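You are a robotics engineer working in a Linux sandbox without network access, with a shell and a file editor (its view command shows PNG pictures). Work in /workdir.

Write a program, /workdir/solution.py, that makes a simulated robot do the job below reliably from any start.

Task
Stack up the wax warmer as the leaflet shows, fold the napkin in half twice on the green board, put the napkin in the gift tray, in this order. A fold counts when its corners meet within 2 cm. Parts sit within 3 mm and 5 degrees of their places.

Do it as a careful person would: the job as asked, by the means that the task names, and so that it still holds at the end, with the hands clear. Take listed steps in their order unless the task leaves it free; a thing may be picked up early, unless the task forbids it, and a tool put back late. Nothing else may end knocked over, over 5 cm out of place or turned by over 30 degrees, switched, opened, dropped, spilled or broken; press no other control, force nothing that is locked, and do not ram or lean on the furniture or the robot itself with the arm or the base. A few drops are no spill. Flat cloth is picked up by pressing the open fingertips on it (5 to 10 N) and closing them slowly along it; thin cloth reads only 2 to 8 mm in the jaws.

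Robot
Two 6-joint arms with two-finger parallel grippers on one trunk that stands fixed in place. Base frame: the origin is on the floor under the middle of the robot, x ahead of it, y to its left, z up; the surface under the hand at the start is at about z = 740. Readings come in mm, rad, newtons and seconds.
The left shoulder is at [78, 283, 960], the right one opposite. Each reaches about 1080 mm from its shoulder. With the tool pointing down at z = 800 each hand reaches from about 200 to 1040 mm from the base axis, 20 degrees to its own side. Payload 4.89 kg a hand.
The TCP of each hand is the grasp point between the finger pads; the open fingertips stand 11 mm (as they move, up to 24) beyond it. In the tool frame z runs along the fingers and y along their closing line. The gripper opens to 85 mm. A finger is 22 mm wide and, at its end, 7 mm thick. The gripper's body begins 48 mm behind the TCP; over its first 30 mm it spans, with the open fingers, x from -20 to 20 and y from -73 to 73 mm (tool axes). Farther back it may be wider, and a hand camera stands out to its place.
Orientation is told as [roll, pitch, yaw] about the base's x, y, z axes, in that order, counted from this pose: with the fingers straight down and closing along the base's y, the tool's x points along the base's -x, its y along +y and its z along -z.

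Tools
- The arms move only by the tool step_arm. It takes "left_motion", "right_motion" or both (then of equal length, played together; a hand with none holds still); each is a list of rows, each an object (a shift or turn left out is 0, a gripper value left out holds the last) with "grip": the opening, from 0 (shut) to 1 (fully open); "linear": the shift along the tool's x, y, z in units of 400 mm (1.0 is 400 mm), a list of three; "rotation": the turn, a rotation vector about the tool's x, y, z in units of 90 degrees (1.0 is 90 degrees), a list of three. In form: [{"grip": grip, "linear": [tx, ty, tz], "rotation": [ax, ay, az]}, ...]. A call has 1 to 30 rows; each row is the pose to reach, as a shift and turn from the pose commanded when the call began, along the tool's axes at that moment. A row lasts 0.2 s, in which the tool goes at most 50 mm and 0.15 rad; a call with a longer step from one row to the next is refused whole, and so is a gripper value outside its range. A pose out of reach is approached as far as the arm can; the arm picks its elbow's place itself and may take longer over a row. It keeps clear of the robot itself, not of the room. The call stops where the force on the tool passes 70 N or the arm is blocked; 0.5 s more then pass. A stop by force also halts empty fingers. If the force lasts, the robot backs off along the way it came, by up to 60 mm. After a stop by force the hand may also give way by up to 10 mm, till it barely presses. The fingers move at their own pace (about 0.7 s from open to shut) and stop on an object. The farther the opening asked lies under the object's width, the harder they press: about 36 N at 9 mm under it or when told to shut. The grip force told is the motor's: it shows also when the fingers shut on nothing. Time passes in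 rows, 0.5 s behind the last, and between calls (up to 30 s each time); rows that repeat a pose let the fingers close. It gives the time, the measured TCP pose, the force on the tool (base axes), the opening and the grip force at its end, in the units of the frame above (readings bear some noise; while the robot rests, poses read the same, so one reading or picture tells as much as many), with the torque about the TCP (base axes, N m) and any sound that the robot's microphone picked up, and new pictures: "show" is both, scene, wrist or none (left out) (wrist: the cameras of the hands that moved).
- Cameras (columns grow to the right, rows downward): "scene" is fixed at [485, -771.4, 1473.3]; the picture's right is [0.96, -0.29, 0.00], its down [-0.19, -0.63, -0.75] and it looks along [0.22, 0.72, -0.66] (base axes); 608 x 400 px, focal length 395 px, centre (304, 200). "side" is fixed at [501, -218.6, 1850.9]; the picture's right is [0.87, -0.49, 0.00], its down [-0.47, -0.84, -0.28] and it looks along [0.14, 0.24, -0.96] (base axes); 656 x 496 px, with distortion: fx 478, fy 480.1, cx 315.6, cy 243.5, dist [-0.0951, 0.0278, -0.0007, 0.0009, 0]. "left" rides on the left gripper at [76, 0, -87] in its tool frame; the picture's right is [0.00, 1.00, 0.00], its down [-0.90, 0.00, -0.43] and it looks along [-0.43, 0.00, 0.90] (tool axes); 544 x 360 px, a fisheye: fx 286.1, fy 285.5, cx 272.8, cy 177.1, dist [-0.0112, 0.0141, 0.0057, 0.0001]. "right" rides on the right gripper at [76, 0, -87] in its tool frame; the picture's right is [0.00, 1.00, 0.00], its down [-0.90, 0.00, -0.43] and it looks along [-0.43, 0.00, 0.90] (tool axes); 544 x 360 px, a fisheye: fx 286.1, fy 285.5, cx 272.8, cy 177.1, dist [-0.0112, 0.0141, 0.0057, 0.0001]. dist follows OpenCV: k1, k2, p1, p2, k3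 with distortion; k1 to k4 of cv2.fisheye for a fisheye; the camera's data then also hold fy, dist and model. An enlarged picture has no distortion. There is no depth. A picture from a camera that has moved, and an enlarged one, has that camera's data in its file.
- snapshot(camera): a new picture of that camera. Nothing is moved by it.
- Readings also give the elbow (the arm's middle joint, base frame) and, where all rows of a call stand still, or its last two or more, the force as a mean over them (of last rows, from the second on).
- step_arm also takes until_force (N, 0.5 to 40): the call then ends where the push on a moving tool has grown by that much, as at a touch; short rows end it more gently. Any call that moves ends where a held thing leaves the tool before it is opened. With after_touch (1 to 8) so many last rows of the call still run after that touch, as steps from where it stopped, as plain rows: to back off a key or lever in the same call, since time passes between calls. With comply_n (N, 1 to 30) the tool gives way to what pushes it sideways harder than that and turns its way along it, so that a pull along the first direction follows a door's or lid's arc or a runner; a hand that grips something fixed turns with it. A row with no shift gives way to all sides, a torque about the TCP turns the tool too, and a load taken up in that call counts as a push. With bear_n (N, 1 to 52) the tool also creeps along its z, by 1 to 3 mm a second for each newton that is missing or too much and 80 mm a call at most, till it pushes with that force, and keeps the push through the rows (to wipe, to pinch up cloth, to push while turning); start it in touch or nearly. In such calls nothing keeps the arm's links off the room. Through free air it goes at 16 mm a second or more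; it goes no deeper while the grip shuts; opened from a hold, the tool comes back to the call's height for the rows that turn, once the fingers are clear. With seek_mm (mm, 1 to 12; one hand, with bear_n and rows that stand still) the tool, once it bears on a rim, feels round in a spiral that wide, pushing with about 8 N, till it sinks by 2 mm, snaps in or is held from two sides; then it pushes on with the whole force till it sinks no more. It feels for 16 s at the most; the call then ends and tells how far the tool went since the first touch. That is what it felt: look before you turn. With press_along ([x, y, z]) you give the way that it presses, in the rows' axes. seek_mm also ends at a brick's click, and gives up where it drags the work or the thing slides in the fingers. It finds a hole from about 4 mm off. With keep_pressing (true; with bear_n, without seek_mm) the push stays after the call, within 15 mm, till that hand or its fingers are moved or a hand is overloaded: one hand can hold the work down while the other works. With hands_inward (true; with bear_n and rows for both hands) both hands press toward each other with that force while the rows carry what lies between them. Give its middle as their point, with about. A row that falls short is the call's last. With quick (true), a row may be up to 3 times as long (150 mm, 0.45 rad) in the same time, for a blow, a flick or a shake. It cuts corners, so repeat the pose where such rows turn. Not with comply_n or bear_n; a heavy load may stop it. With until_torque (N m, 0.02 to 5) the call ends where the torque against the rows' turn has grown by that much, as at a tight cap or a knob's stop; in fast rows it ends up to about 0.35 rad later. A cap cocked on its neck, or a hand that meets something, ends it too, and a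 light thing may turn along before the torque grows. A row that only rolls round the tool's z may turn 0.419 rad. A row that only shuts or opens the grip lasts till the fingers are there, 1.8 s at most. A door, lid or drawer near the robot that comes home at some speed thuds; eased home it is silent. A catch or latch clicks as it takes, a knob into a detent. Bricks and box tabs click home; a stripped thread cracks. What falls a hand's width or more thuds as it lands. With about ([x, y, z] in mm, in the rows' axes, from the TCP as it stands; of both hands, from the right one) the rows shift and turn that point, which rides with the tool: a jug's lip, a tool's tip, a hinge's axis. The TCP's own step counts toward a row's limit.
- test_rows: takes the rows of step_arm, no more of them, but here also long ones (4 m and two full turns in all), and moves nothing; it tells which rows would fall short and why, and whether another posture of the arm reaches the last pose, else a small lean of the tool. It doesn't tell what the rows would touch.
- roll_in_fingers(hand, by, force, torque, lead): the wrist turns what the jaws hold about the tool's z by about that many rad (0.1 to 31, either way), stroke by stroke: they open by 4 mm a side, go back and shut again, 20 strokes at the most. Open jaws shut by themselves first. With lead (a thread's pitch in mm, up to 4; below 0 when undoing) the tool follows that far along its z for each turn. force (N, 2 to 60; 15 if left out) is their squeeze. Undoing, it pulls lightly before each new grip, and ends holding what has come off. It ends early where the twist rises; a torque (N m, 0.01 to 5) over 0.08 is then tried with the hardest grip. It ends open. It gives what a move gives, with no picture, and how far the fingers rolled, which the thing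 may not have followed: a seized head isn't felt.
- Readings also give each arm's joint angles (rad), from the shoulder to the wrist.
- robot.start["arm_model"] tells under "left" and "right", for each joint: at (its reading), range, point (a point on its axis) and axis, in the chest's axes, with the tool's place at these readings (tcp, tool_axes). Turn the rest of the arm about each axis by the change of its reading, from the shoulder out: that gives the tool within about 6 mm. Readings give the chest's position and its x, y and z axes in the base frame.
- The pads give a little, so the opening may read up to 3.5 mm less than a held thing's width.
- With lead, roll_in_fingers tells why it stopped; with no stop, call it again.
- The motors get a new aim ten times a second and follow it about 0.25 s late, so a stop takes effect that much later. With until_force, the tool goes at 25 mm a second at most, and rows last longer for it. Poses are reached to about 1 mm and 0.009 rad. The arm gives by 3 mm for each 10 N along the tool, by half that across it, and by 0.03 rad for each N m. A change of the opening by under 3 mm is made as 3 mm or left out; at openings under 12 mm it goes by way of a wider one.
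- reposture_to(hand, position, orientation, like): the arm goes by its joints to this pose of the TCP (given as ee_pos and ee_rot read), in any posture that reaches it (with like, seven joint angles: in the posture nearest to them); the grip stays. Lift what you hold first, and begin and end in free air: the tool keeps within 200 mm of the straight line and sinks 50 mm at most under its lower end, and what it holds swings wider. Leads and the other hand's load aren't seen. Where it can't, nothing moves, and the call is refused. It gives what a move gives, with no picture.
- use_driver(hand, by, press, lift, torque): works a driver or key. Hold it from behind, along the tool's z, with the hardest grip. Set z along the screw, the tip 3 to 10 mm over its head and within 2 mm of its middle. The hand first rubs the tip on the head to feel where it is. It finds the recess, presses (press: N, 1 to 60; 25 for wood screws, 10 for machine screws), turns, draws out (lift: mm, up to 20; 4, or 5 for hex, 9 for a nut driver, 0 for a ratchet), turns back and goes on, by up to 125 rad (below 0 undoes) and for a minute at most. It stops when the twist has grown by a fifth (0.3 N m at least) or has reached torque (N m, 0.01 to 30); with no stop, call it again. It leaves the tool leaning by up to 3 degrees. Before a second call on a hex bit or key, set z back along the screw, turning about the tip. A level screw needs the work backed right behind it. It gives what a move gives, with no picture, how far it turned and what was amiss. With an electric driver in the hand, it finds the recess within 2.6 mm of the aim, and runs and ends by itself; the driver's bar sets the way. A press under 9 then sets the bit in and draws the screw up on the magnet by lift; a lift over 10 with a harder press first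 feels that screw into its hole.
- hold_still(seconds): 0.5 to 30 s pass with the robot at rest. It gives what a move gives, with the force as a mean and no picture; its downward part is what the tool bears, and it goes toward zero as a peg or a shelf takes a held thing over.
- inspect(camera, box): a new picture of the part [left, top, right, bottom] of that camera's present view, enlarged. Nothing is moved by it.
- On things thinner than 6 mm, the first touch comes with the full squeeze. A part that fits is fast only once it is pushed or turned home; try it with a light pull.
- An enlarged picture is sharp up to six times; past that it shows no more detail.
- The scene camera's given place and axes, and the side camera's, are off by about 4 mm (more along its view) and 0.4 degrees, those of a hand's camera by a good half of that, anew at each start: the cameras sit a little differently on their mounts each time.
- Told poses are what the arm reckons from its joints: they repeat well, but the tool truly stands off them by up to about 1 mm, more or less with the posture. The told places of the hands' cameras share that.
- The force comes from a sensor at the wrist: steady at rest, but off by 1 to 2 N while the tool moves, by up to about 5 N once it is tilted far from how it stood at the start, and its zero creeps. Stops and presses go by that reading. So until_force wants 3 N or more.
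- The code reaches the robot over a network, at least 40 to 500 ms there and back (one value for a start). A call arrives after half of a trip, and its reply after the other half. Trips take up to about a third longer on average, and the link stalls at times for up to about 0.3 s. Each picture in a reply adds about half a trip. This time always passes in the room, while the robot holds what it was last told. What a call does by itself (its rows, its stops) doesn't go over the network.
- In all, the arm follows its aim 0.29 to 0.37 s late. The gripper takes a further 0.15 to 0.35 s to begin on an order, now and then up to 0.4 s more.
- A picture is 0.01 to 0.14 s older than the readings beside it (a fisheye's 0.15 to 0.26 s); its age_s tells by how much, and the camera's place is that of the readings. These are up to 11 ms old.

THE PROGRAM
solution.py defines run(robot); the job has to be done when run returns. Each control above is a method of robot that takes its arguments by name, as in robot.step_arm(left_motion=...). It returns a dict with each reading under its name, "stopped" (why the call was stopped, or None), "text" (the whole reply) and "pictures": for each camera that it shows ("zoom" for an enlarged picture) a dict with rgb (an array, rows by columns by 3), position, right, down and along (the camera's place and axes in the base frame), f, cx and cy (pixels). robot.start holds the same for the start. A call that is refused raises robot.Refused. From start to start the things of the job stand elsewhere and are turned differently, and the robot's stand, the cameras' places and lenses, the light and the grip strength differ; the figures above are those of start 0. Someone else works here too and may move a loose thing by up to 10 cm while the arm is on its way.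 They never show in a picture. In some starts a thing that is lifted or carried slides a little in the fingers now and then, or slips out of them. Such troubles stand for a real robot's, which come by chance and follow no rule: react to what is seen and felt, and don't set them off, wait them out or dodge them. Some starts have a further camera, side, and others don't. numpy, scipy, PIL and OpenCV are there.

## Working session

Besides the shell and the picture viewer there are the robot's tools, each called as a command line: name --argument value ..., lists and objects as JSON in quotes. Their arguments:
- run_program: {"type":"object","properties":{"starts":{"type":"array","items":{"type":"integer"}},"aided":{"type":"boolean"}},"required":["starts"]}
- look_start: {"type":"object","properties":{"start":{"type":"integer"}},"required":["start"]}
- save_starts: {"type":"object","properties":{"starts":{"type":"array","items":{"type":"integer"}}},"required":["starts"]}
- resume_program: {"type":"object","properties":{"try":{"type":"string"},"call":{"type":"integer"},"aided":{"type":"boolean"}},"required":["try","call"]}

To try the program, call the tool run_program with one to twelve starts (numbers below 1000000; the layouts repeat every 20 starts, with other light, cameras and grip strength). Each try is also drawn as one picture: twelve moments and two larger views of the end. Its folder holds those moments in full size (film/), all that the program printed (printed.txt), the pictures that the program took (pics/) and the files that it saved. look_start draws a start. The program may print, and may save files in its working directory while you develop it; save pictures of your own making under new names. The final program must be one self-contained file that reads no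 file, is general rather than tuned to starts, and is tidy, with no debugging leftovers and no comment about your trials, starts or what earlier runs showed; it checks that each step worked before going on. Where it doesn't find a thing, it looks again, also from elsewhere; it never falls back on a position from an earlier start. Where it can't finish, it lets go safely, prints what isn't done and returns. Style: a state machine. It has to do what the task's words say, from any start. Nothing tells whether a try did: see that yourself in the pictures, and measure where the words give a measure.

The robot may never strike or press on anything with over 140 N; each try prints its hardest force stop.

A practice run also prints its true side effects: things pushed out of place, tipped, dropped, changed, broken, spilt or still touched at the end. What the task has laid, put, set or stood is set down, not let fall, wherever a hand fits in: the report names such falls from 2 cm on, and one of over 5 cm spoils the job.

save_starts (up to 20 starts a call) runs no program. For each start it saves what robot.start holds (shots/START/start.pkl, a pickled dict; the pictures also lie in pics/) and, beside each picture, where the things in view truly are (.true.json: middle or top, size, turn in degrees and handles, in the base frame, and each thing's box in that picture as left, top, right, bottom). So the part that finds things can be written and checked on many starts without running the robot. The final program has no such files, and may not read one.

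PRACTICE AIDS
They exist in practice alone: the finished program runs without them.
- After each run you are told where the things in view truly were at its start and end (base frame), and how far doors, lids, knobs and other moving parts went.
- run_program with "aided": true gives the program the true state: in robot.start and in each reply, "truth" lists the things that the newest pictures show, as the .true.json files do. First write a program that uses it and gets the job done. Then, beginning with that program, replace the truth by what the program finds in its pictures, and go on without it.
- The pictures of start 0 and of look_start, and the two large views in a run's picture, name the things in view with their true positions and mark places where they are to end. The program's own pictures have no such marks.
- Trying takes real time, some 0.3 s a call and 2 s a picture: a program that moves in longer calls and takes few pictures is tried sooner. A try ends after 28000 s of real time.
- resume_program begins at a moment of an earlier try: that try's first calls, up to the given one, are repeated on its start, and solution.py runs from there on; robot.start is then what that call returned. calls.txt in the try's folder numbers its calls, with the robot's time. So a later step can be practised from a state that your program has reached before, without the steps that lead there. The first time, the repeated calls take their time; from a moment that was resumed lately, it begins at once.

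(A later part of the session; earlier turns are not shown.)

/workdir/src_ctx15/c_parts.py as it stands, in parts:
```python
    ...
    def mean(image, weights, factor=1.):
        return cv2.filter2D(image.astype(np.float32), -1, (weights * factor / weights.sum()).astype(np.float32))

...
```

View /workdir/runs/125_start4007/film.png

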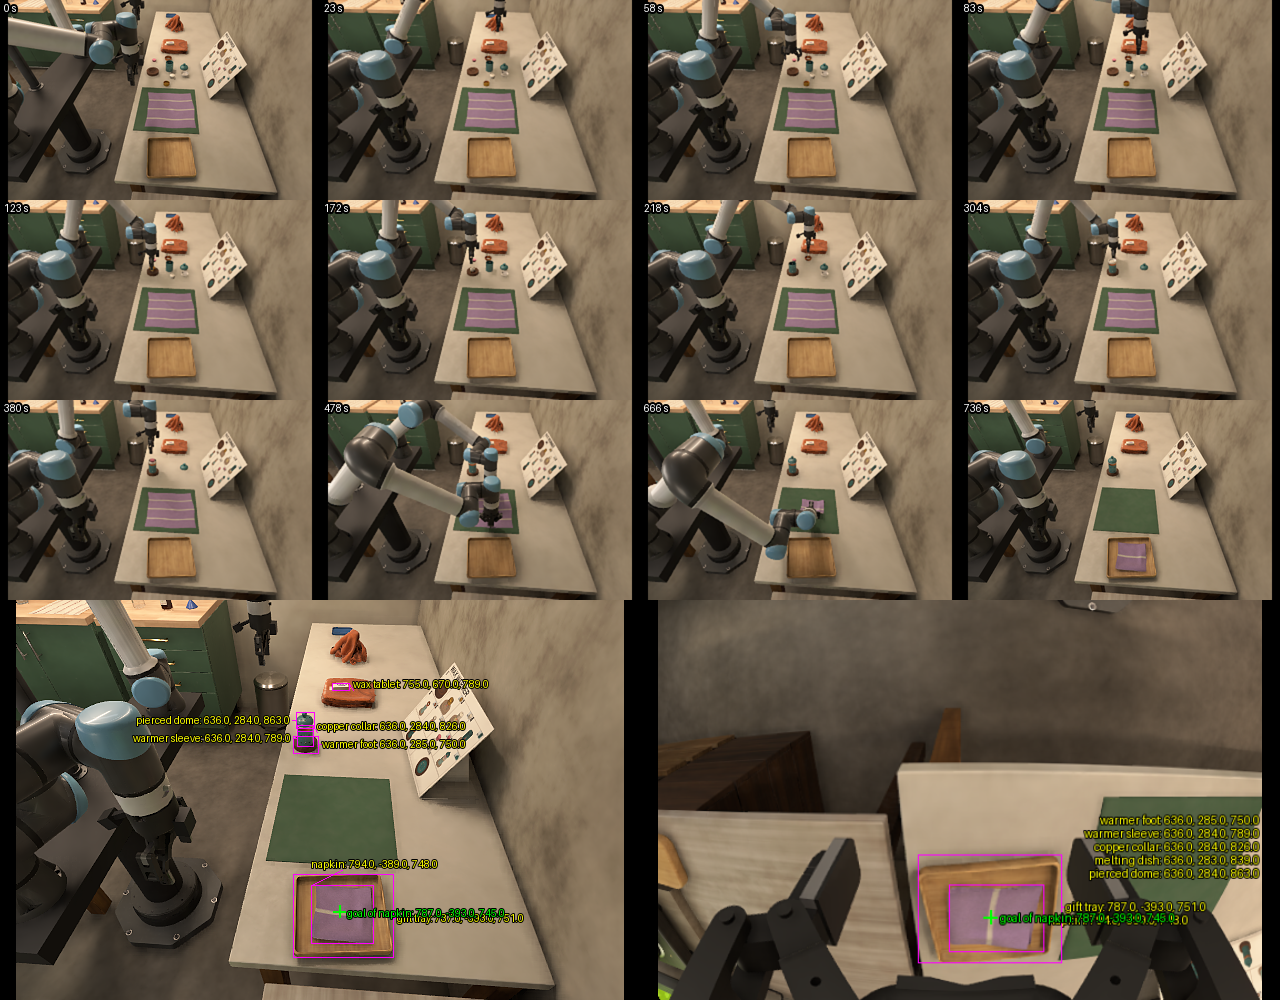

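```bash
cd /workdir; sed -n 880,890p solution.py; grep -n "^TART\|^DISH\|^DOME\|^COLLAR\|^class Part" -A3 solution.py | head -70; cat dev.py | head -80; grep -l "wax tart" runs/*/log.txt | sort -t/ -k2 -n | tail -30
```

```text
            return self.aim if self.part in self.loose else self.survey
        self.done.append(STEPS[0])
        self.rig.cameras['left'].mount[1] -= np.median(self.off_centre)
        return self.find_board

    # ------------------------------------------------------------ looking at the napkin

    def map_from_above(self, hand, centre, half, step=1., height=235):
        """Two looks, since in one the fingers hide the far side."""
        y = max(centre[1], -130) if hand == 'left' else centre[1]
        views = [self.look_from(hand, at((min(centre[0] + dx, 810), y), self.table + height) + self.detour / 3)
27:class Part:
28-    """A round part of the warmer. Heights count from its underside."""
29-    name: str
30-    radius: float
--
50:COLLAR = Part('collar', 29, 19, 77, 58, 9, ((29, 18), (25, 18)), ((29, 6.5),), (22, 28), (.35, -.30, -.7))
51:DISH = Part('dish', 29, 20, 89, 58, 10, ((29, 19), (26, 20)), ((29, 6),), (0, 27), (0, .03, .14))
52:TART = Part('wax tart', 17, 16, 101, 34, 9, ((16.6, 15),), ((14, 0),), (0, 14), (.45, .21, -.05))
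53:DOME = Part('dome', 32, 41, 102, 17.5, 26, ((31.75, 8.5), (9, 38)), ((31.75, 0),), (0, 27), (-.44, .08, -.47))
54-STACK = (FOOT, CUP, TEALIGHT, SLEEVE, COLLAR, DISH, TART, DOME)
55-PLAINEST_FIRST = (FOOT, DOME, SLEEVE, TART, CUP, COLLAR, TEALIGHT, DISH)
56-
# dev harness: logging and recording around the program
import os,re,pickle,time,traceback
_lf=open('log.txt','w')
def _f(x):
    if isinstance(x,np.ndarray): return '('+','.join('%.1f'%v for v in x.ravel())+')'
    if isinstance(x,(float,np.floating)): return '%.2f'%x
    return str(x)
def log(*a): print(*map(_f,a),file=_lf,flush=True)
def startno():
    m=re.search(r'start(\d+)',os.getcwd()); return int(m.group(1)) if m else -1
TN={FOOT:'warmer foot',CUP:'tealight cup',TEALIGHT:'tealight',SLEEVE:'warmer sleeve',COLLAR:'copper collar',DISH:'melting dish',TART:'wax tart',DOME:'pierced dome'}
G=dict(truth={},state='',D=[],calls=0,job=None,order=None)
_call=Rig.call
def _c(s,tool,**k):
    r=_call(s,tool,**k); G['calls']+=1
    for t in r.get('truth',[]):
        if 'top' in t or 'top' not in G['truth'].get(t['name'],{}): G['truth'][t['name']]=t
    if r.get('stopped') and 'as much as' not in r['stopped'] and not G['state'].startswith('turn'): log('   STOP',r['stopped'][:150])
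    return r
Rig.call=_c
_follow=Rig.follow
def _fo(s,ways,**k):
    r=_follow(s,ways,**k)
    if r and 'short of its' in r: log('   SHORT',*[x for h in ways for x in (h,s.tcp(h),ways[h][-1][0])])
    return r
Rig.follow=_fo
_view=Rig.view
def _v(s,hand,pic):
    P=dict(pic); P['rgb']=cv2.imencode('.png',P['rgb'])[1]; c=s.cameras[hand]
    G['D'].append(dict(tag=G['state'],pic=P,pose=(s.tcp(hand),s.axes(hand)),gap=s.gap(hand),cam=(c.mount,c.table_colour),truth=dict(G['truth']),hand=hand))
    return _view(s,hand,pic)
Rig.view=_v
_fit=fit_part
def fit_part(view,part,guess,span=6.,rise=0.,**k):
    p,q=_fit(view,part,guess,span,rise,**k); t=G['truth'].get(TN[part])
    log('   fit',part.name,span,rise,p,'d',p-guess,'q',q,*(('err',p-t['centre']+UP*part.height/2,t['tilt']) if t else ())); return p,q
_ps=part_scores
def part_scores(views,part,grid,step):
    s=_ps(views,part,grid,step); G['sc'].setdefault(part,[]).append((s.copy(),grid)); return s
_fp=find_parts
def find_parts(views,wanted,*a,**k):
    G['sc']={}; r=_fp(views,wanted,*a,**k); out=[]
    for p in wanted:
        s,grid=map(np.array,zip(*G['sc'][p])); far=np.linalg.norm((grid-r[p])[...,:2],axis=-1)>14 if p in r else 1
        out+=[p.name,r[p].astype(int).tolist() if p in r else None,'%.2f/%.2f'%((s*~far).max() if p in r else 0,(s*far).max())]
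    log('   found',*out); return r
_sm=solve_mount
def solve_mount(v,f):
    r=_sm(v,f); log('   mount',r[0][:3],np.degrees(r[0][3:]),r[1],r[2]); return r
_ol=FlatMap.outline
def _o(s,*k,**kw):
    r=_ol(s,*k,**kw); log('   outline',*k,*((r.centre,r.size,r.yaw) if r else ('none',))); return r
FlatMap.outline=_o
def rel(tag):
    t=G['truth'].get('napkin')
    if not t: return
    C=np.array(t['own_corners'],float)
    if G['order'] is None:
        fi=sorted(np.argsort(C[:,0])[2:],key=lambda i:-C[i,1]); ni=sorted(np.argsort(C[:,0])[:2],key=lambda i:-C[i,1]); G['order']=[fi[0],ni[0],fi[1],ni[1]]
    C=(C[G['order']]@np.eye(3))[:,:2]; D=np.linalg.norm(C[:,None]-C[None],axis=2); I=lambda v:str(tuple(int(round(x)) for x in v)).replace(' ','')
    if D.max()<100: log('REL',tag,*[I(c-C[0]) for c in C[1:]],'max',int(round(D.max())),'@%d'%C[0,1])
    elif D[0,1]<100: log('F1',I(C[1]-C[0]),I(C[3]-C[2]))
_pinch=Job.pinch
def _p(s,spots,*a,**k):
    r=_pinch(s,spots,*a,**k); log('GAP',*G['gaps'],'' if r else 'fail'); return r
Job.pinch=_p
_grip=Rig.grip
def _g(s,hands,gap,rows=5):
    _grip(s,hands,gap,rows); G['gaps']=[s.gap(h) for h in hands]
Rig.grip=_g
_hm=Job.halves_match
def _m(s):
    global length
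    keep=length; seen=[]
    def length(v): seen.append(v); return keep(v)
    try: r=_hm(s)
    finally: length=keep
    log('MIR',np.array(seen[-1]),r); return r
Job.halves_match=_m
Job.facing=-90
runs/027_start730/log.txt
runs/111_start1160/log.txt
runs/111_start1161/log.txt
runs/111_start1162/log.txt
runs/111_start1163/log.txt
runs/111_start1164/log.txt
runs/111_start1165/log.txt
runs/111_start1166/log.txt
runs/111_start1167/log.txt
runs/111_start1168/log.txt
runs/111_start1169/log.txt
runs/111_start1170/log.txt
runs/111_start1171/log.txt
runs/112_start1169/log.txt
runs/112_start1171/log.txt
runs/112_start1172/log.txt
runs/112_start1173/log.txt
runs/112_start1174/log.txt
runs/112_start1175/log.txt
runs/112_start1176/log.txt
runs/112_start1177/log.txt
runs/112_start1178/log.txt
runs/112_start1179/log.txt
runs/112_start1180/log.txt
runs/112_start1181/log.txt
runs/114_start2010/log.txt
runs/114_start2011/log.txt
runs/114_start2014/log.txt
runs/115_start2011/log.txt
runs/115_start2014/log.txt
```

```bash
cd /workdir; grep -n -B1 "fit wax tart" runs/111_start1160/log.txt | cut -c1-170 | head -40; tail -12 runs/111_start1160/log.txt | cut -c1-200; sed -n 80,140p dev.py; sed -n 26,50p solution.py
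```

```text
101-aim wax tart #0 t284 c189
102:   fit wax tart 12 0 (555.6,357.8,739.9) d (1.6,-0.2,0.0) q 0.60 err (0.6,0.8,-0.1) 0
103-grasp wax tart #0 t288 c193
104:   fit wax tart 5 0.00 (555.6,357.8,739.9) d (0.0,-0.1,0.0) q 0.73 err (0.6,0.8,-0.1) 0
--
107-   fit foot 9 0.00 (702.7,431.8,739.9) d (0.1,0.0,0.0) q 0.84 err (0.7,-0.2,-0.1) 0
108:   fit wax tart 7.50 7.50 (708.2,433.7,850.1) d (5.8,1.2,-6.1) q 0.55 err (6.2,0.7,-5.9) 0
109:   fit wax tart 0 0.00 (702.9,433.3,856.2) d (0.4,-0.4,0.0) q 0.60 err (0.9,0.3,0.2) 0
--
114-   fit foot 9 0.00 (702.8,432.0,739.9) d (0.1,0.2,0.0) q 0.84 err (0.8,-0.0,-0.1) 0
115:   fit wax tart 6 0 (703.1,431.9,840.9) d (0.3,-0.1,0.0) q 0.70 err (1.1,-0.1,-0.1) 0
   outline tray (707.6,-389.7,759.9) (223.1,203.6) 1.06
GAP 2.30
REL x (-8,1) (1,-1) (-6,-10) max 12 @-4
check_tray #0 t568 c342
   outline napkin (704.1,-390.2,749.9) (149.0,145.0) 0.00
   outline tray (710.6,-390.2,749.9) (228.9,210.3) 1.25
REL che (-7,0) (2,-1) (-5,-4) max 9 @-314
check_tray #1 t603 c362
   outline napkin (708.6,-392.6,749.9) (146.4,145.3) -2.94
   outline tray (709.6,-390.9,749.9) (228.1,210.6) 1.51
REL che (-7,0) (2,-1) (-5,-4) max 9 @-314
END ['stack the wax warmer', 'fold the napkin twice', 'put the napkin in the gift tray'] 616.10 cpu 33.20
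Job.facing=-90
if hasattr(Job,'scoop'):
    _scoop=Job.scoop
    def _sc(s):
        r=_scoop(s); log('GAP',s.rig.gap('right'))
        if G['truth']: s.rig.call('snapshot',camera='right'); rel('x')
        return r
    Job.scoop=_sc
def _wrap(name):
    f=getattr(Job,name)
    def g(s):
        G['job']=s; part=STACK[len(s.stack)].name if len(s.stack)<len(STACK) else ''
        G['state']=(name+' '+part).strip(); log(G['state'],'#%d'%s.attempt,'t%.0f'%s.rig.readings['clock'],'c%d'%G['calls'])
        if name in SAVE_AT: pickle.dump(dict(job={k:v for k,v in s.__dict__.items() if k in('board','napkin','spread','table','foot','done','smoothed','facing')},tray=s.tray and s.tray.points,cams={h:c.__dict__ for h,c in s.rig.cameras.items()},order=G['order']),open('state%d.pkl'%G['calls'],'wb'))
        if name=='lower': log('   held',s.held,'at',s.held_place()-s.over_stack())
        r=f(s)
        if name=='lower' : log('   LAND',part,s.seated,s.landings,G.get('high'))
        if name=='check' and len(s.stack)>1: p=list(s.stack)[-1]; log('   ON',p.name,s.stack[p],*([np.subtract(G['truth'][TN[p]]['centre'],G['truth'][TN[FOOT]]['centre']),G['truth'][TN[p]]['tilt']] if G['truth'] else []))
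        if name in('see_napkin','check_tray'): rel(name[:3])
        return r
    g.__name__=name; setattr(Job,name,g)
_hold=Job.holding
def _h(s):
    if s.held is not None: G['high']=round(s.held_place()[2]-s.table-s.part.seat,1)
    r=_hold(s)
    if not r: log('   NOT HOLDING',s.rig.gap('left'),s.rig.tcp('left'),'home',s.home,'foot',s.foot,'t',s.rig.readings['clock'],{k:G['truth'].get(TN[s.part],{}).get(k) for k in('centre','tilt')})
    return r
Job.holding=_h
SAVE_AT=('see_napkin','check_tray')
for _n in 'find_foot calibrate survey find_fallen set_aside aim grasp carry align lower check find_board find_tray see_napkin first_fold stretch_strip second_fold smooth_on_board turn_to_tray even_corner to_tray check_tray'.split():
    if hasattr(Job,_n): _wrap(_n)
_run=run
def run(robot):
    try: _run(robot)
    except Exception: log('Error',traceback.format_exc()); raise
    finally:
        log('END',G['job'] and G['job'].done,G['job'] and G['job'].rig.readings['clock'],'cpu',time.process_time()); pickle.dump(G['D'],open('data.pkl','wb'))
def cloth_only():
    def survey(s):
        s.stack=dict.fromkeys(STACK,np.zeros(3)); s.done.append(STEPS[0]); return s.find_board
    Job.survey=survey
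def stack_only():
    def find_board(s): return None
    Job.find_board=find_board

def resume(path,first='see_napkin'):
    S=pickle.load(open(path,'rb')); _init=Job.__init__
    def init(s,robot):
        _init(s,robot); s.__dict__.update(S['job']); s.stack=dict.fromkeys(STACK,np.zeros(3))
        s.tray=Outline(S['tray']); G['order']=S['order']; G['calls']=1000
        for h,c in S['cams'].items(): s.rig.cameras[h].__dict__.update(c)
    Job.__init__=lambda s,r:(init(s,r),setattr(s,'smoothed',s.smoothed if isinstance(s.smoothed,set) else set()))[0]
    def find_foot(s): return getattr(s,first)
    Job.find_foot=find_foot
@dataclass(frozen=True)
class Part:
    """A round part of the warmer. Heights count from its underside."""
    name: str
    radius: float
    height: float
    seat: float                   # its underside over the table, once it is stacked
    width: float                  # where the jaws take it
    hold: float                   # height of the fingertips in that grasp
    rims: tuple                   # edges that show from above as (radius, height), plainest first
    skirts: tuple                 # edges that show only on the camera's side
    face: tuple                   # band that shows its colour: inner radius, outer radius
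    colour: tuple                 # against the table, see View.colours

    @property
    def sag(self):
        """Extra room to leave under it when it is carried, in case it slides down in the fingers."""
        return (self.height - self.hold) / 2


FOOT = Part('foot', 46, 20, 0, 92, 0, ((46, 19), (29.5, 19)), (), (0, 42), (.31, -.23, -.95))
CUP = Part('tealight cup', 21.5, 18, 9, 43, 12, ((21.5, 18),), ((21.25, 0),), (0, 19), (.32, -1.08, -1.0))
TEALIGHT = Part('tealight', 19, 32, 13, 38, 16, ((19, 24),), ((19, 1),), (4, 16), (-.02, .02, .27))
SLEEVE = Part('sleeve', 29, 70, 14, 58, 42, ((29, 69), (25, 69)), ((29, 1),), (24, 28), (-.31, .06, -.5))
COLLAR = Part('collar', 29, 19, 77, 58, 9, ((29, 18), (25, 18)), ((29, 6.5),), (22, 28), (.35, -.30, -.7))
```

```bash
cd /workdir; cat > t40.py <<'E'
import glob,re,numpy as np,collections
R=collections.defaultdict(list); E=collections.defaultdict(list)
for f in sorted(glob.glob('runs/11[12]_*/log.txt')):
    st='';fits=[]
    for l in open(f):
        if not l.startswith(' '): st=l.split()[0]; fits=[]
        m=re.match(r'\s+fit (.+?) [\d.]+ [\d.]+ \(.*err \((.*?)\)',l)
        if m: fits.append((m.group(1),np.array(eval(m.group(2)))))
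        if m and st in('aim','grasp'): E[st+' '+m.group(1)].append(fits[-1][1])
        if l.startswith('   held') or l.startswith('   LAND'): pass
        m=re.match(r'\s+ON (.+?) \((.*?)\) \((.*?)\)',l)
        if m: R[m.group(1)].append(list(eval(m.group(2)))[:2]+list(eval(m.group(3)))[:2])
np.set_printoptions(precision=2,suppress=True)
for k,v in R.items(): v=np.array(v); print(k,len(v),'seen,true mean',v.mean(0),'sd',v.std(0),'max true',np.hypot(v[:,2],v[:,3]).max().round(1))
for k,v in E.items(): v=np.array(v); print(k,len(v),v.mean(0),v.std(0))
print(np.array(R['wax tart']))
E
python3 t40.py; grep -A14 "^align wax" runs/111_start116[12]/log.txt | cut -d- -f2- | cut -c1-150
```

```text
tealight cup 24 seen,true mean [ 0.08  0.08 -0.17 -0.08] sd [0.23 0.21 0.47 0.4 ] max true 1.0
tealight 24 seen,true mean [ 0.1  -0.17 -0.08 -0.29] sd [0.58 0.42 0.57 0.61] max true 1.4
sleeve 24 seen,true mean [-0.42 -0.06 -0.5   0.  ] sd [0.27 0.2  0.5  0.58] max true 1.4
collar 24 seen,true mean [-0.2  -0.04 -0.25  0.  ] sd [0.67 0.43 0.6  0.58] max true 1.4
dish 25 seen,true mean [-0.09 -0.11 -0.4  -0.04] sd [0.6  0.37 0.75 0.66] max true 2.0
wax tart 24 seen,true mean [ 0.23 -0.02  0.25  0.04] sd [0.64 0.69 0.66 0.93] max true 2.2
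dome 24 seen,true mean [ 0.3  -0.    0.    0.17] sd [0.58 0.37 0.65 0.55] max true 1.4
aim tealight cup 25 [ 0.04  0.3  -0.29] [1.23 1.1  0.38]
grasp tealight cup 25 [-0.04 -0.01 -0.29] [1.2  1.14 0.38]
aim tealight 27 [ 0.12  0.51 -0.34] [1.14 1.25 0.39]
grasp tealight 26 [ 2.68 -1.85 -0.32] [15.85 10.05  0.39]
aim sleeve 27 [ 0.04  0.39 -0.31] [1.32 1.18 0.37]
grasp sleeve 27 [-1.95 -0.62 -0.31] [9.9  3.07 0.37]
aim collar 26 [0.36 0.2  0.21] [1.12 1.24 0.37]
grasp collar 26 [ 1.97 -1.62  0.21] [ 5.39 18.68  0.37]
aim dish 25 [ 0.35  0.23 -0.3 ] [1.21 1.16 0.38]
grasp dish 25 [-2.    1.92 -0.3 ] [11.03  8.98  0.38]
aim wax tart 25 [ 0.    0.49 -0.3 ] [1.21 1.25 0.38]
grasp wax tart 26 [-0.23  0.35 -0.32] [1.21 1.35 0.38]
aim dome 24 [0.28 0.15 0.21] [1.29 1.16 0.39]
grasp dome 24 [-0.7   0.01  0.21] [1.36 1.17 0.39]
[[ 0.3 -0.1  0.   0. ]
 [ 0.4  0.4  0.   0. ]
 [ 0.6  1.6  1.   2. ]
 [ 0.6 -0.6  1.   0. ]
 [-0.2 -0.2  0.   0. ]
 [ 0.6 -0.4  1.   0. ]
 [ 0.4 -0.7  0.  -1. ]
 [ 0.5  0.6  0.   1. ]
 [ 1.2  1.1  1.   2. ]
 [ 0.7  0.8  0.   1. ]
 [-0.4 -0.4 -1.   0. ]
 [-0.2 -0.1  1.  -1. ]
 [-1.   0.1 -1.   1. ]
 [-0.8 -0.2 -1.   0. ]
 [-0.1  0.1  0.   0. ]
 [-0.3 -0.9  0.  -1. ]
 [ 0.1  0.2  0.   0. ]
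 [-0.8 -1.2  0.  -1. ]
 [ 0.6 -0.1  1.   0. ]
 [ 1.2  0.8  1.   0. ]
 [ 0.2 -1.4  0.  -2. ]
 [ 1.2  0.4  1.   1. ]
 [-0.4 -0.4  0.  -1. ]
 [ 1.1  0.1  1.   0. ]]
runs/111_start1161/log.txt:align wax tart #0 t262 c172
   fit foot 9 0.00 (738.1,329.4,739.6) d (0.0,-0.3,0.0) q 0.81 err (2.1,0.4,-0.4) 0
   fit wax tart 7.50 7.50 (737.8,329.2,855.6) d (-0.6,0.2,0.5) q 0.61 err (0.8,0.2,-0.4) 1
   fit wax tart 0 0.00 (738.0,329.2,855.1) d (-0.4,0.0,0.0) q 0.61 err (1.0,0.2,-0.9) 1
lower wax tart #0 t265 c175
   held (-0.1,0.2,31.9) at (0.1,-0.2,0.7)
   LAND wax tart True 1 -0.10
check wax tart #0 t271 c179
   fit foot 9 0.00 (737.4,329.2,739.6) d (-0.8,-0.2,0.0) q 0.79 err (1.4,0.2,-0.4) 0
   fit wax tart 6 0 (737.8,329.6,840.6) d (0.4,0.4,0.0) q 0.69 err (1.8,0.6,-0.4) 0
   ON wax tart (0.4,0.4,101.0) (0.0,0.0,99.0) 0
aim dome #0 t274 c182
   fit dome 12 0 (813.7,476.8,739.6) d (1.7,0.8,0.0) q 0.65 err (1.7,-0.2,0.1) 0
grasp dome #0 t279 c186
   fit dome 5 0.00 (812.6,476.6,739.6) d (-1.1,-0.2,0.0) q 0.59 err (0.6,-0.4,0.1) 0
-
runs/111_start1162/log.txt:align wax tart #0 t311 c172
   fit foot 9 0.00 (745.5,180.8,739.9) d (0.2,0.1,0.0) q 0.83 err (2.5,-0.2,-0.1) 0
   fit wax tart 7.50 7.50 (746.3,179.1,855.6) d (1.2,-1.8,-0.9) q 0.57 err (3.3,-1.9,-1.4) 0
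   fit wax tart 0 0.00 (745.2,180.2,856.5) d (0.2,1.1,0.0) q 0.62 err (2.2,-0.8,-0.5) 0
lower wax tart #0 t314 c175
   held (0.0,-1.8,32.6) at (0.2,0.1,-0.4)
   LAND wax tart True 1 -0.20
check wax tart #0 t322 c179
   fit foot 9 0.00 (745.3,180.8,739.9) d (-0.2,0.1,0.0) q 0.82 err (2.3,-0.2,-0.1) 0
   fit wax tart 6 0 (746.0,182.4,840.9) d (0.6,1.6,0.0) q 0.69 err (2.0,-0.6,-0.1) 0
   ON wax tart (0.6,1.6,101.0) (1.0,2.0,99.0) 0
aim dome #0 t325 c182
   fit dome 12 0 (625.4,410.2,739.9) d (1.4,0.2,0.0) q 0.69 err (1.4,-0.8,0.4) 0
grasp dome #0 t332 c186
   fit dome 5 0.00 (624.8,409.8,739.9) d (-0.6,-0.4,0.0) q 0.66 err (0.8,-1.2,0.4) 0
```

```bash
cd /workdir; cat > t41.py <<'E'
import glob,re,numpy as np,collections
rows=collections.defaultdict(list)
for f in sorted(glob.glob('runs/11[12]_*/log.txt')):
    H=[];
    for l in open(f):
        m=re.match(r'\s+held \((.*?)\) at \((.*?)\)',l)
        if m: H.append(eval(m.group(1))); at_=eval(m.group(2))
        m=re.match(r'\s+ON (.+?) \((.*?)\) \((.*?)\)',l)
        if m and len(H)>1:
            s=eval(m.group(2)); rows[m.group(1)].append((H[-1][1],np.median([h[1] for h in H[:-1]]),np.median([h[1] for h in H]),s[1],eval(m.group(3))[1]))
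np.set_printoptions(precision=2,suppress=True)
for k,v in rows.items():
    v=np.array(v); d=v[:,0]-v[:,2]
    print(k,len(v),'own-median mean %.2f sd %.2f'%(d.mean(),d.std()),'| seen y mean %.2f sd %.2f'%(v[:,3].mean(),v[:,3].std()),'-> with median %.2f sd %.2f'%((v[:,3]+d).mean(),(v[:,3]+d).std()),'| true sd %.2f -> %.2f'%(v[:,4].std(),(v[:,4]+d).std()))
print(np.array(rows['wax tart']))
E
python3 t41.py; for d in runs/125_*; do echo $d $(wc -l < $d/calls.txt); done; head -c 1500 runs/125_start4007/calls.txt
```

```text
tealight 24 own-median mean 0.09 sd 0.43 | seen y mean -0.17 sd 0.42 -> with median -0.08 sd 0.55 | true sd 0.61 -> 0.71
sleeve 24 own-median mean -0.01 sd 0.27 | seen y mean -0.06 sd 0.20 -> with median -0.07 sd 0.29 | true sd 0.58 -> 0.61
collar 24 own-median mean -0.11 sd 0.23 | seen y mean -0.04 sd 0.43 -> with median -0.15 sd 0.39 | true sd 0.58 -> 0.53
dish 25 own-median mean -0.01 sd 0.23 | seen y mean -0.11 sd 0.37 -> with median -0.12 sd 0.52 | true sd 0.66 -> 0.80
wax tart 24 own-median mean 0.06 sd 0.41 | seen y mean -0.02 sd 0.69 -> with median 0.04 sd 0.56 | true sd 0.93 -> 0.79
dome 24 own-median mean -0.09 sd 0.23 | seen y mean -0.00 sd 0.37 -> with median -0.09 sd 0.38 | true sd 0.55 -> 0.59
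[[ 1.2   0.9   1.05 -0.1   0.  ]
 [ 0.2   0.3   0.25  0.4   0.  ]
 [-1.8  -0.6  -0.7   1.6   2.  ]
 [ 0.4   0.3   0.35 -0.6   0.  ]
 [ 2.    1.7   1.8  -0.2   0.  ]
 [-0.8  -0.6  -0.65 -0.4   0.  ]
 [ 1.9   1.2   1.3  -0.7  -1.  ]
 [-2.2  -1.2  -1.25  0.6   1.  ]
 [ 1.1   0.8   0.8   1.1   2.  ]
 [ 1.1   1.4   1.4   0.8   1.  ]
 [-0.8  -1.1  -1.05 -0.4   0.  ]
 [ 2.3   2.3   2.3  -0.1  -1.  ]
 [ 1.4   1.4   1.4   0.1   1.  ]
 [ 2.3   1.85  1.9  -0.2   0.  ]
 [ 1.    0.5   0.5   0.1   0.  ]
 [ 0.5   0.4   0.45 -0.9  -1.  ]
 [ 1.3   0.7   0.75  0.2   0.  ]
 [ 2.    1.3   1.3  -1.2  -1.  ]
 [-1.4  -1.5  -1.45 -0.1   0.  ]
 [ 0.2  -0.1   0.    0.8   0.  ]
 [-1.   -1.4  -1.35 -1.4  -2.  ]
 [-1.6  -1.3  -1.45  0.4   1.  ]
 [ 0.8   0.9   0.85 -0.4  -1.  ]
 [ 0.6   0.7   0.65  0.1   0.  ]]
runs/125_start4000 430
runs/125_start4001 346
runs/125_start4003 346
runs/125_start4004 346
runs/125_start4005 347
runs/125_start4006 401
runs/125_start4007 375
runs/125_start4008 346
runs/125_start4009 345
runs/125_start4010 360
runs/125_start4011 374
runs/125_start4022 377
1 2.7 s step_arm
2 4.4 s step_arm
3 5.8 s hold_still
4 6.1 s snapshot
5 8.1 s step_arm
6 9.4 s hold_still
7 9.7 s snapshot
8 11.8 s step_arm
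9 13.1 s hold_still
10 13.5 s snapshot
11 15.9 s step_arm
12 17.1 s hold_still
13 17.4 s snapshot
14 19.3 s step_arm
15 20.6 s hold_still
16 20.9 s snapshot
17 23.0 s step_arm
18 24.4 s hold_still
19 24.6 s snapshot
20 28.9 s step_arm
21 30.5 s step_arm
22 31.8 s hold_still
23 32.2 s snapshot
24 34.9 s step_arm
25 37.8 s step_arm
26 39.1 s hold_still
27 40.7 s step_arm
28 43.6 s step_arm
29 44.8 s step_arm
30 46.1 s hold_still
31 46.4 s inspect
32 50.0 s step_arm
33 51.3 s hold_still
34 51.6 s inspect
35 57.5 s step_arm
36 58.8 s hold_still
37 59.1 s inspect
38 62.7 s step_arm
39 64.0 s hold_still
40 64.4 s inspect
41 71.9 s step_arm
42 73.2 s hold_still
43 73.5 s snapshot
44 75.7 s step_arm
45 77.0 s hold_still
46 77.3 s snapshot
47 79.3 s step_arm
48 80.6 s hold_still
49 80.9 s snapshot
50 83.3 s step_arm
51 84.6 s hold_still
52 84.9 s snapshot
53 87.1 s step_arm
54 88.3 s hold_still
55 88.6 s snapshot
56 90.7 s step_arm
57 92.0 s hold_still
58 92.3 s snapshot
59 105.7 s step_arm
60 107.4 s step_arm
61 108.7 s hold_still
62 109.1 s inspect
63 111.0 s step_arm
64 114.7 s step_arm
65 116.0 s hold_still
66 116.3 s snapshot
67 118.8 s step_arm
68 122.8 s step_arm
69 124.0 s hold_still
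70 124.4 s inspect
71 126.4 s step_arm
72 128.6 s step_arm
73 129.9 s hold_still
74 132.3 s step_arm
75 133.9 s step_arm
76 136.0 s step_arm
77 137.4 s hold_
```

```bash
cd /workdir; sed -n 1,25p solution.py; sed -n 56,300p solution.py
```

```text
"""Stack the wax warmer, fold the napkin twice on the board and lay it in the gift tray.

Lengths are in mm, angles in degrees, and places in the robot's base frame.
"""
import itertools
import math
from collections import Counter
from dataclasses import dataclass

import cv2
import numpy as np
from scipy.ndimage import maximum_filter1d
from scipy.optimize import least_squares
from scipy.spatial.transform import Rotation

STEPS = ['stack the wax warmer', 'fold the napkin twice', 'put the napkin in the gift tray']

AHEAD, LEFT, UP = np.eye(3)
HANDS = ('left', 'right')
SIDE = {'left': 1, 'right': -1}
SHOULDER = {hand: np.array([60., 420. * SIDE[hand], 960.]) for hand in HANDS}   # where the upper arm swings
TABLE = 740.0                     # nominal height; the true one is felt
WIDE = 85.0                       # full opening of a gripper



NAPKIN_COLOUR = (.13, .29, -.15)
BOARD_COLOUR = (-.27, -.15, -.58)
TRAY_COLOUR = (.17, -.29, -.07)


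class GiveUp(Exception):
    """The job cannot be carried on."""


# ---------------------------------------------------------------- geometry

def length(v):
    return float(np.linalg.norm(v))


def unit(v):
    return np.asarray(v, float) / length(v)


def at(xy, z):
    return np.array([xy[0], xy[1], z], float)


def apart(a, b):
    """Distance as seen from above."""
    return math.hypot(a[0] - b[0], a[1] - b[1])


def resample(points, marks, count):
    """So many points on a line through others, evenly spaced by the marks of these."""
    return np.array([np.interp(np.linspace(0, marks[-1], count), marks, column) for column in np.transpose(points)]).T


def turn(axis, degrees):
    return Rotation.from_rotvec(unit(axis) * math.radians(degrees)).as_matrix()


def tool_axes(roll_pitch_yaw):
    return Rotation.from_euler('xyz', roll_pitch_yaw).as_matrix() @ np.diag([-1., 1., -1.])


def down(yaw=0., lean=0.):
    """Tool axes with the fingers down; with lean they point that much forward."""
    return tool_axes(np.radians([0, -lean, yaw]))


def heading(direction):
    return math.degrees(math.atan2(direction[1], direction[0]))


def tip_length(gap):
    """How far the fingertips stand beyond the TCP."""
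    return float(np.interp(gap, [0, 17, 33, 42, 58, 70, 85], [24, 24, 23, 22, 19.5, 16.5, 11]))


def closing(opening):
    """Openings, row by row, with which the jaws shut slowly on cloth."""
    return [*np.arange(opening - 4, 11, -4), 6, 0, 0, 0]


def tips_at(point, axes, gap=0.):
    """The TCP that has the fingertips over a point, their lowest edge at its height."""
    edge = 11 * abs(axes[2, 0]) + (7 + gap / 2) * abs(axes[2, 1])
    return point - axes[:, 2] * tip_length(gap) + UP * edge


def in_reach(hand, point, axes):
    """Whether upper arm and forearm span the way to the wrist, with some to spare."""
    wrist = point - axes[:, 2] * 242 - SHOULDER[hand]
    bearing = math.atan2(wrist[1], wrist[0]) + math.asin(SIDE[hand] * 134 / max(134, length(wrist[:2])))
    across = np.array([-math.sin(bearing), math.cos(bearing), 0])
    return length(wrist - across * (wrist @ across) - 100 * unit(np.cross(axes[:, 2], across))) < 803


def leaned_to_reach(hand, point, axes):
    """The axes, with the fingers leaning away from the shoulder as far as it takes to get there."""
    hinge = np.cross(point - SHOULDER[hand], UP)
    choices = [turn(hinge, lean) @ axes for lean in range(0, 45, 5)]
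    return next((choice for choice in choices if in_reach(hand, point, choice)), choices[-1])


def hand_points(gap):
    """Outermost points of fingers, links and camera, in the tool's axes."""
    tip, half = tip_length(gap), gap / 2
    outline = [(11, half, tip), (11, half + 7, tip), (0, half + 7, tip), (11, half + 12, tip - 20),
               (13, half + 20, tip - 36), (15, half + 28, -25), (20, 73, -48), (20, 30, -48)]
    points = [(i * x, j * y, z) for x, y, z in outline for i in (-1, 1) for j in (-1, 1)]
    return np.array(points + list(itertools.product((45, 70, 98), (-24, 0, 24), (-66,))))


def clearance(points, obstacles):
    """Least distance of points from upright cylinders, each given as (place, radius, top)."""
    return min((np.maximum(np.linalg.norm((points - place)[:, :2], axis=1) - radius, points[:, 2] - top).min()
                for place, radius, top in obstacles), default=math.inf)


def lift_needed(points, obstacles):
    """For each set of points, how far it has to rise to pass well clear of such cylinders."""
    return np.max([np.where(np.linalg.norm((points - place)[..., :2], axis=-1) < radius + 12,
                            top + 12 - points[..., 2], 0).max(-1) for place, radius, top in obstacles], axis=0)


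# ---------------------------------------------------------------- pictures

class Camera:
    """What is learnt about a hand's camera while the job runs."""

    def __init__(self):
        self.mount = np.zeros(6)
        self.table_colour = np.zeros(3)

    def learn_table(self, views, patch):
        """Take the colour of the bare table from points that mostly lie on it."""
        self.table_colour = np.zeros(3)
        seen = np.vstack([colours[shows] for colours, shows in (view.colours(patch) for view in views)])
        if not len(seen):
            raise GiveUp('the table does not show in the pictures')
        guess = np.median(seen[seen[:, 2] >= np.percentile(seen[:, 2], 40)], axis=0)
        for _ in range(4):
            guess = np.average(seen, axis=0, weights=likeness(seen, guess, (.06, .06, .3)) + 1e-9)
        self.table_colour = guess


class View:
    """A picture from a hand's camera, with the pose of that hand."""

    def __init__(self, picture, tcp, tool, gap, camera):
        self.picture, self.tcp, self.tool, self.gap, self.camera = picture, tcp, tool, gap, camera
        self.focal = np.array([picture['f'], picture.get('fy', picture['f'])])
        self.middle = np.array([picture['cx'], picture['cy']])
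        self.fisheye = picture['dist'] if picture.get('model') == 'fisheye' else None
        self.remount(camera.mount)
        self.free = self._beside_fingers()
        self._slopes = {}

    def remount(self, mount):
        """Correct the camera's told place by a shift and a turn in the tool's axes."""
        told = np.array([self.picture[key] for key in ('right', 'down', 'along')]).T
        self.eye = np.array(self.picture['position']) + self.tool @ mount[:3]
        self.axes = Rotation.from_rotvec(self.tool @ mount[3:]).as_matrix() @ told

    def project(self, points):
        d = (np.asarray(points) - self.eye) @ self.axes
        if self.fisheye is None:
            return self.middle + self.focal * d[..., :2] / np.maximum(d[..., 2:], 1e-3)
        r = np.hypot(d[..., 0], d[..., 1]) + 1e-9
        angle = np.arctan2(r, d[..., 2])
        bend = np.polyval([*self.fisheye[3::-1], 1], np.minimum(angle, 1.4) ** 2)
        return self.middle + self.focal * d[..., :2] * (angle * bend / r)[..., None]

    def _beside_fingers(self):
        free = np.ones(self.picture['rgb'].shape[:2], np.uint8)
        tip, half = tip_length(self.gap), self.gap / 2
        pad = [(13, half - 2, tip + 2), (13, half + 9, tip + 2), (13, half - 2, tip - 38), (14, half + 18, tip - 36)]
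        links = [(16, half, tip - 36), (17, half + 24, tip - 36), (21, 8, -48), (21, 75, -48)]
        for side, piece in itertools.product((-1, 1), (pad, links)):
            corners = np.array([(s * x, side * y, z) for x, y, z in piece for s in (-1, 1)])
            pixels = np.clip(self.project(self.tcp + corners @ self.tool.T), -9999, 9999)
            cv2.fillConvexPoly(free, cv2.convexHull(pixels.astype(np.int32)), 0)
        free[:2] = free[-2:] = free[:, :2] = free[:, -2:] = 0
        return free

    @staticmethod
    def sample(image, pixels):
        grid = pixels.reshape(-1, pixels.shape[-2], 2).astype(np.float32)
        values = cv2.remap(image, grid, None, cv2.INTER_LINEAR)
        return values.reshape(pixels.shape[:-1] + image.shape[2:])

    def colours(self, points):
        """Colours against the table's (log of red/green, blue/green, brightness), and which points show."""
        pixels = self.project(points)
        red, green, blue = np.moveaxis(np.log(self.sample(self.picture['rgb'], pixels) + np.float32(8)), -1, 0)
        colours = np.stack([red - green, blue - green, (red + green + blue) / 3], -1)
        return colours - np.float32(self.camera.table_colour), self.sample(self.free, pixels) > 0

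    def edges(self, points, tangents, blur):
        """How plainly (0 to 1) an edge runs along each tangent, and which points show."""
        if blur not in self._slopes:
            smooth = cv2.GaussianBlur(np.log(self.picture['rgb'].astype(np.float32) + 20), (0, 0), blur)
            self._slopes[blur] = [cv2.Sobel(smooth, -1, i, 1 - i, scale=blur / 8) for i in (1, 0)]
        pixels = self.project(points)
        t = self.project(points + tangents * .5) - pixels
        t /= np.linalg.norm(t, axis=-1, keepdims=True) + 1e-9
        du, dv = (self.sample(slope, pixels) for slope in self._slopes[blur])
        across = np.linalg.norm(du * t[..., 1:] - dv * t[..., :1], axis=-1)
        along = np.linalg.norm(du * t[..., :1] + dv * t[..., 1:], axis=-1)
        strength = np.maximum(across - along, 0)
        shows = self.sample(self.free, pixels) > 0
        return shows * strength / (strength + .03), shows


def plane(centre, half_x, half_y, step):
    """A level grid of points round a centre."""
    x, y = (np.arange(-half, half + 1e-6, step) for half in (half_x, half_y))
    return centre + x[:, None, None] * AHEAD + y[:, None] * LEFT


def likeness(colours, wanted, spread=(.15, .2, .45)):
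    return np.exp(-.5 * (((colours - wanted) / spread) ** 2).sum(-1)).astype(np.float32)


# ---------------------------------------------------------------- finding the warmer's parts

ROUND = np.linspace(0, 2 * np.pi, 120, endpoint=False)
SPOKES = np.c_[np.cos(ROUND), np.sin(ROUND), 0 * ROUND]
TANGENTS = np.cross(UP, SPOKES)


def part_scores(views, part, grid, step):
    """For each place of a grid, how well the views show the part's rim and colour standing there."""
    radius, height = part.rims[0]
    reach = int(radius / step) + 4
    x, y = np.mgrid[-reach:reach + 1, -reach:reach + 1] * step
    r, angle = np.hypot(x, y), np.arctan2(y, x)
    rim = np.exp(-.5 * ((r - radius) / 1.6) ** 2)
    arcs = [rim * np.maximum(np.cos(angle - middle) - .8, 0) for middle in ROUND[::15]]
    face = (r >= part.face[0]) & (r <= part.face[1])

    def mean(image, weights, factor=1.):
        return cv2.filter2D(image.astype(np.float32), -1, (weights * factor / weights.sum()).astype(np.float32))

    total, count = 0., .4
    for view in views:
        colours, shows = view.colours(grid + UP * height)
        smooth = cv2.GaussianBlur(colours, (0, 0), .8)
        dy, dx = (cv2.Sobel(smooth, -1, i, 1 - i, scale=1 / (8 * step)) for i in (1, 0))
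        power = (dx * dx + dy * dy).sum(-1) + .01 ** 2
        straight, oblique = (dx * dx - dy * dy).sum(-1) / power, (2 * dx * dy).sum(-1) / power
        pieces = [mean(straight, arc, np.cos(2 * angle)) + mean(oblique, arc, np.sin(2 * angle)) for arc in arcs]
        outline = np.sort(pieces, axis=0)[:4].mean(0)
        colour = np.abs(mean(likeness(colours, part.colour), face)) ** .7
        slant = np.linalg.norm((grid - view.eye)[..., :2], axis=-1) / (view.eye[2] - TABLE)
        weight = (mean(shows, rim) > .9) / (1 + slant ** 4)
        total = total + weight * np.maximum(outline, 0) * colour
        count = count + weight
    return total / count


def find_parts(views, wanted, known, centre, half, lifts=(0,), least=.15):
    """Places of the wanted parts in a square or so much above it, none of them inside a known part."""
    step = 2.
    grids = np.array([plane(centre + UP * lift, half, half, step) for lift in lifts])
    found = {}
    for part in (p for p in PLAINEST_FIRST if p in wanted):
```

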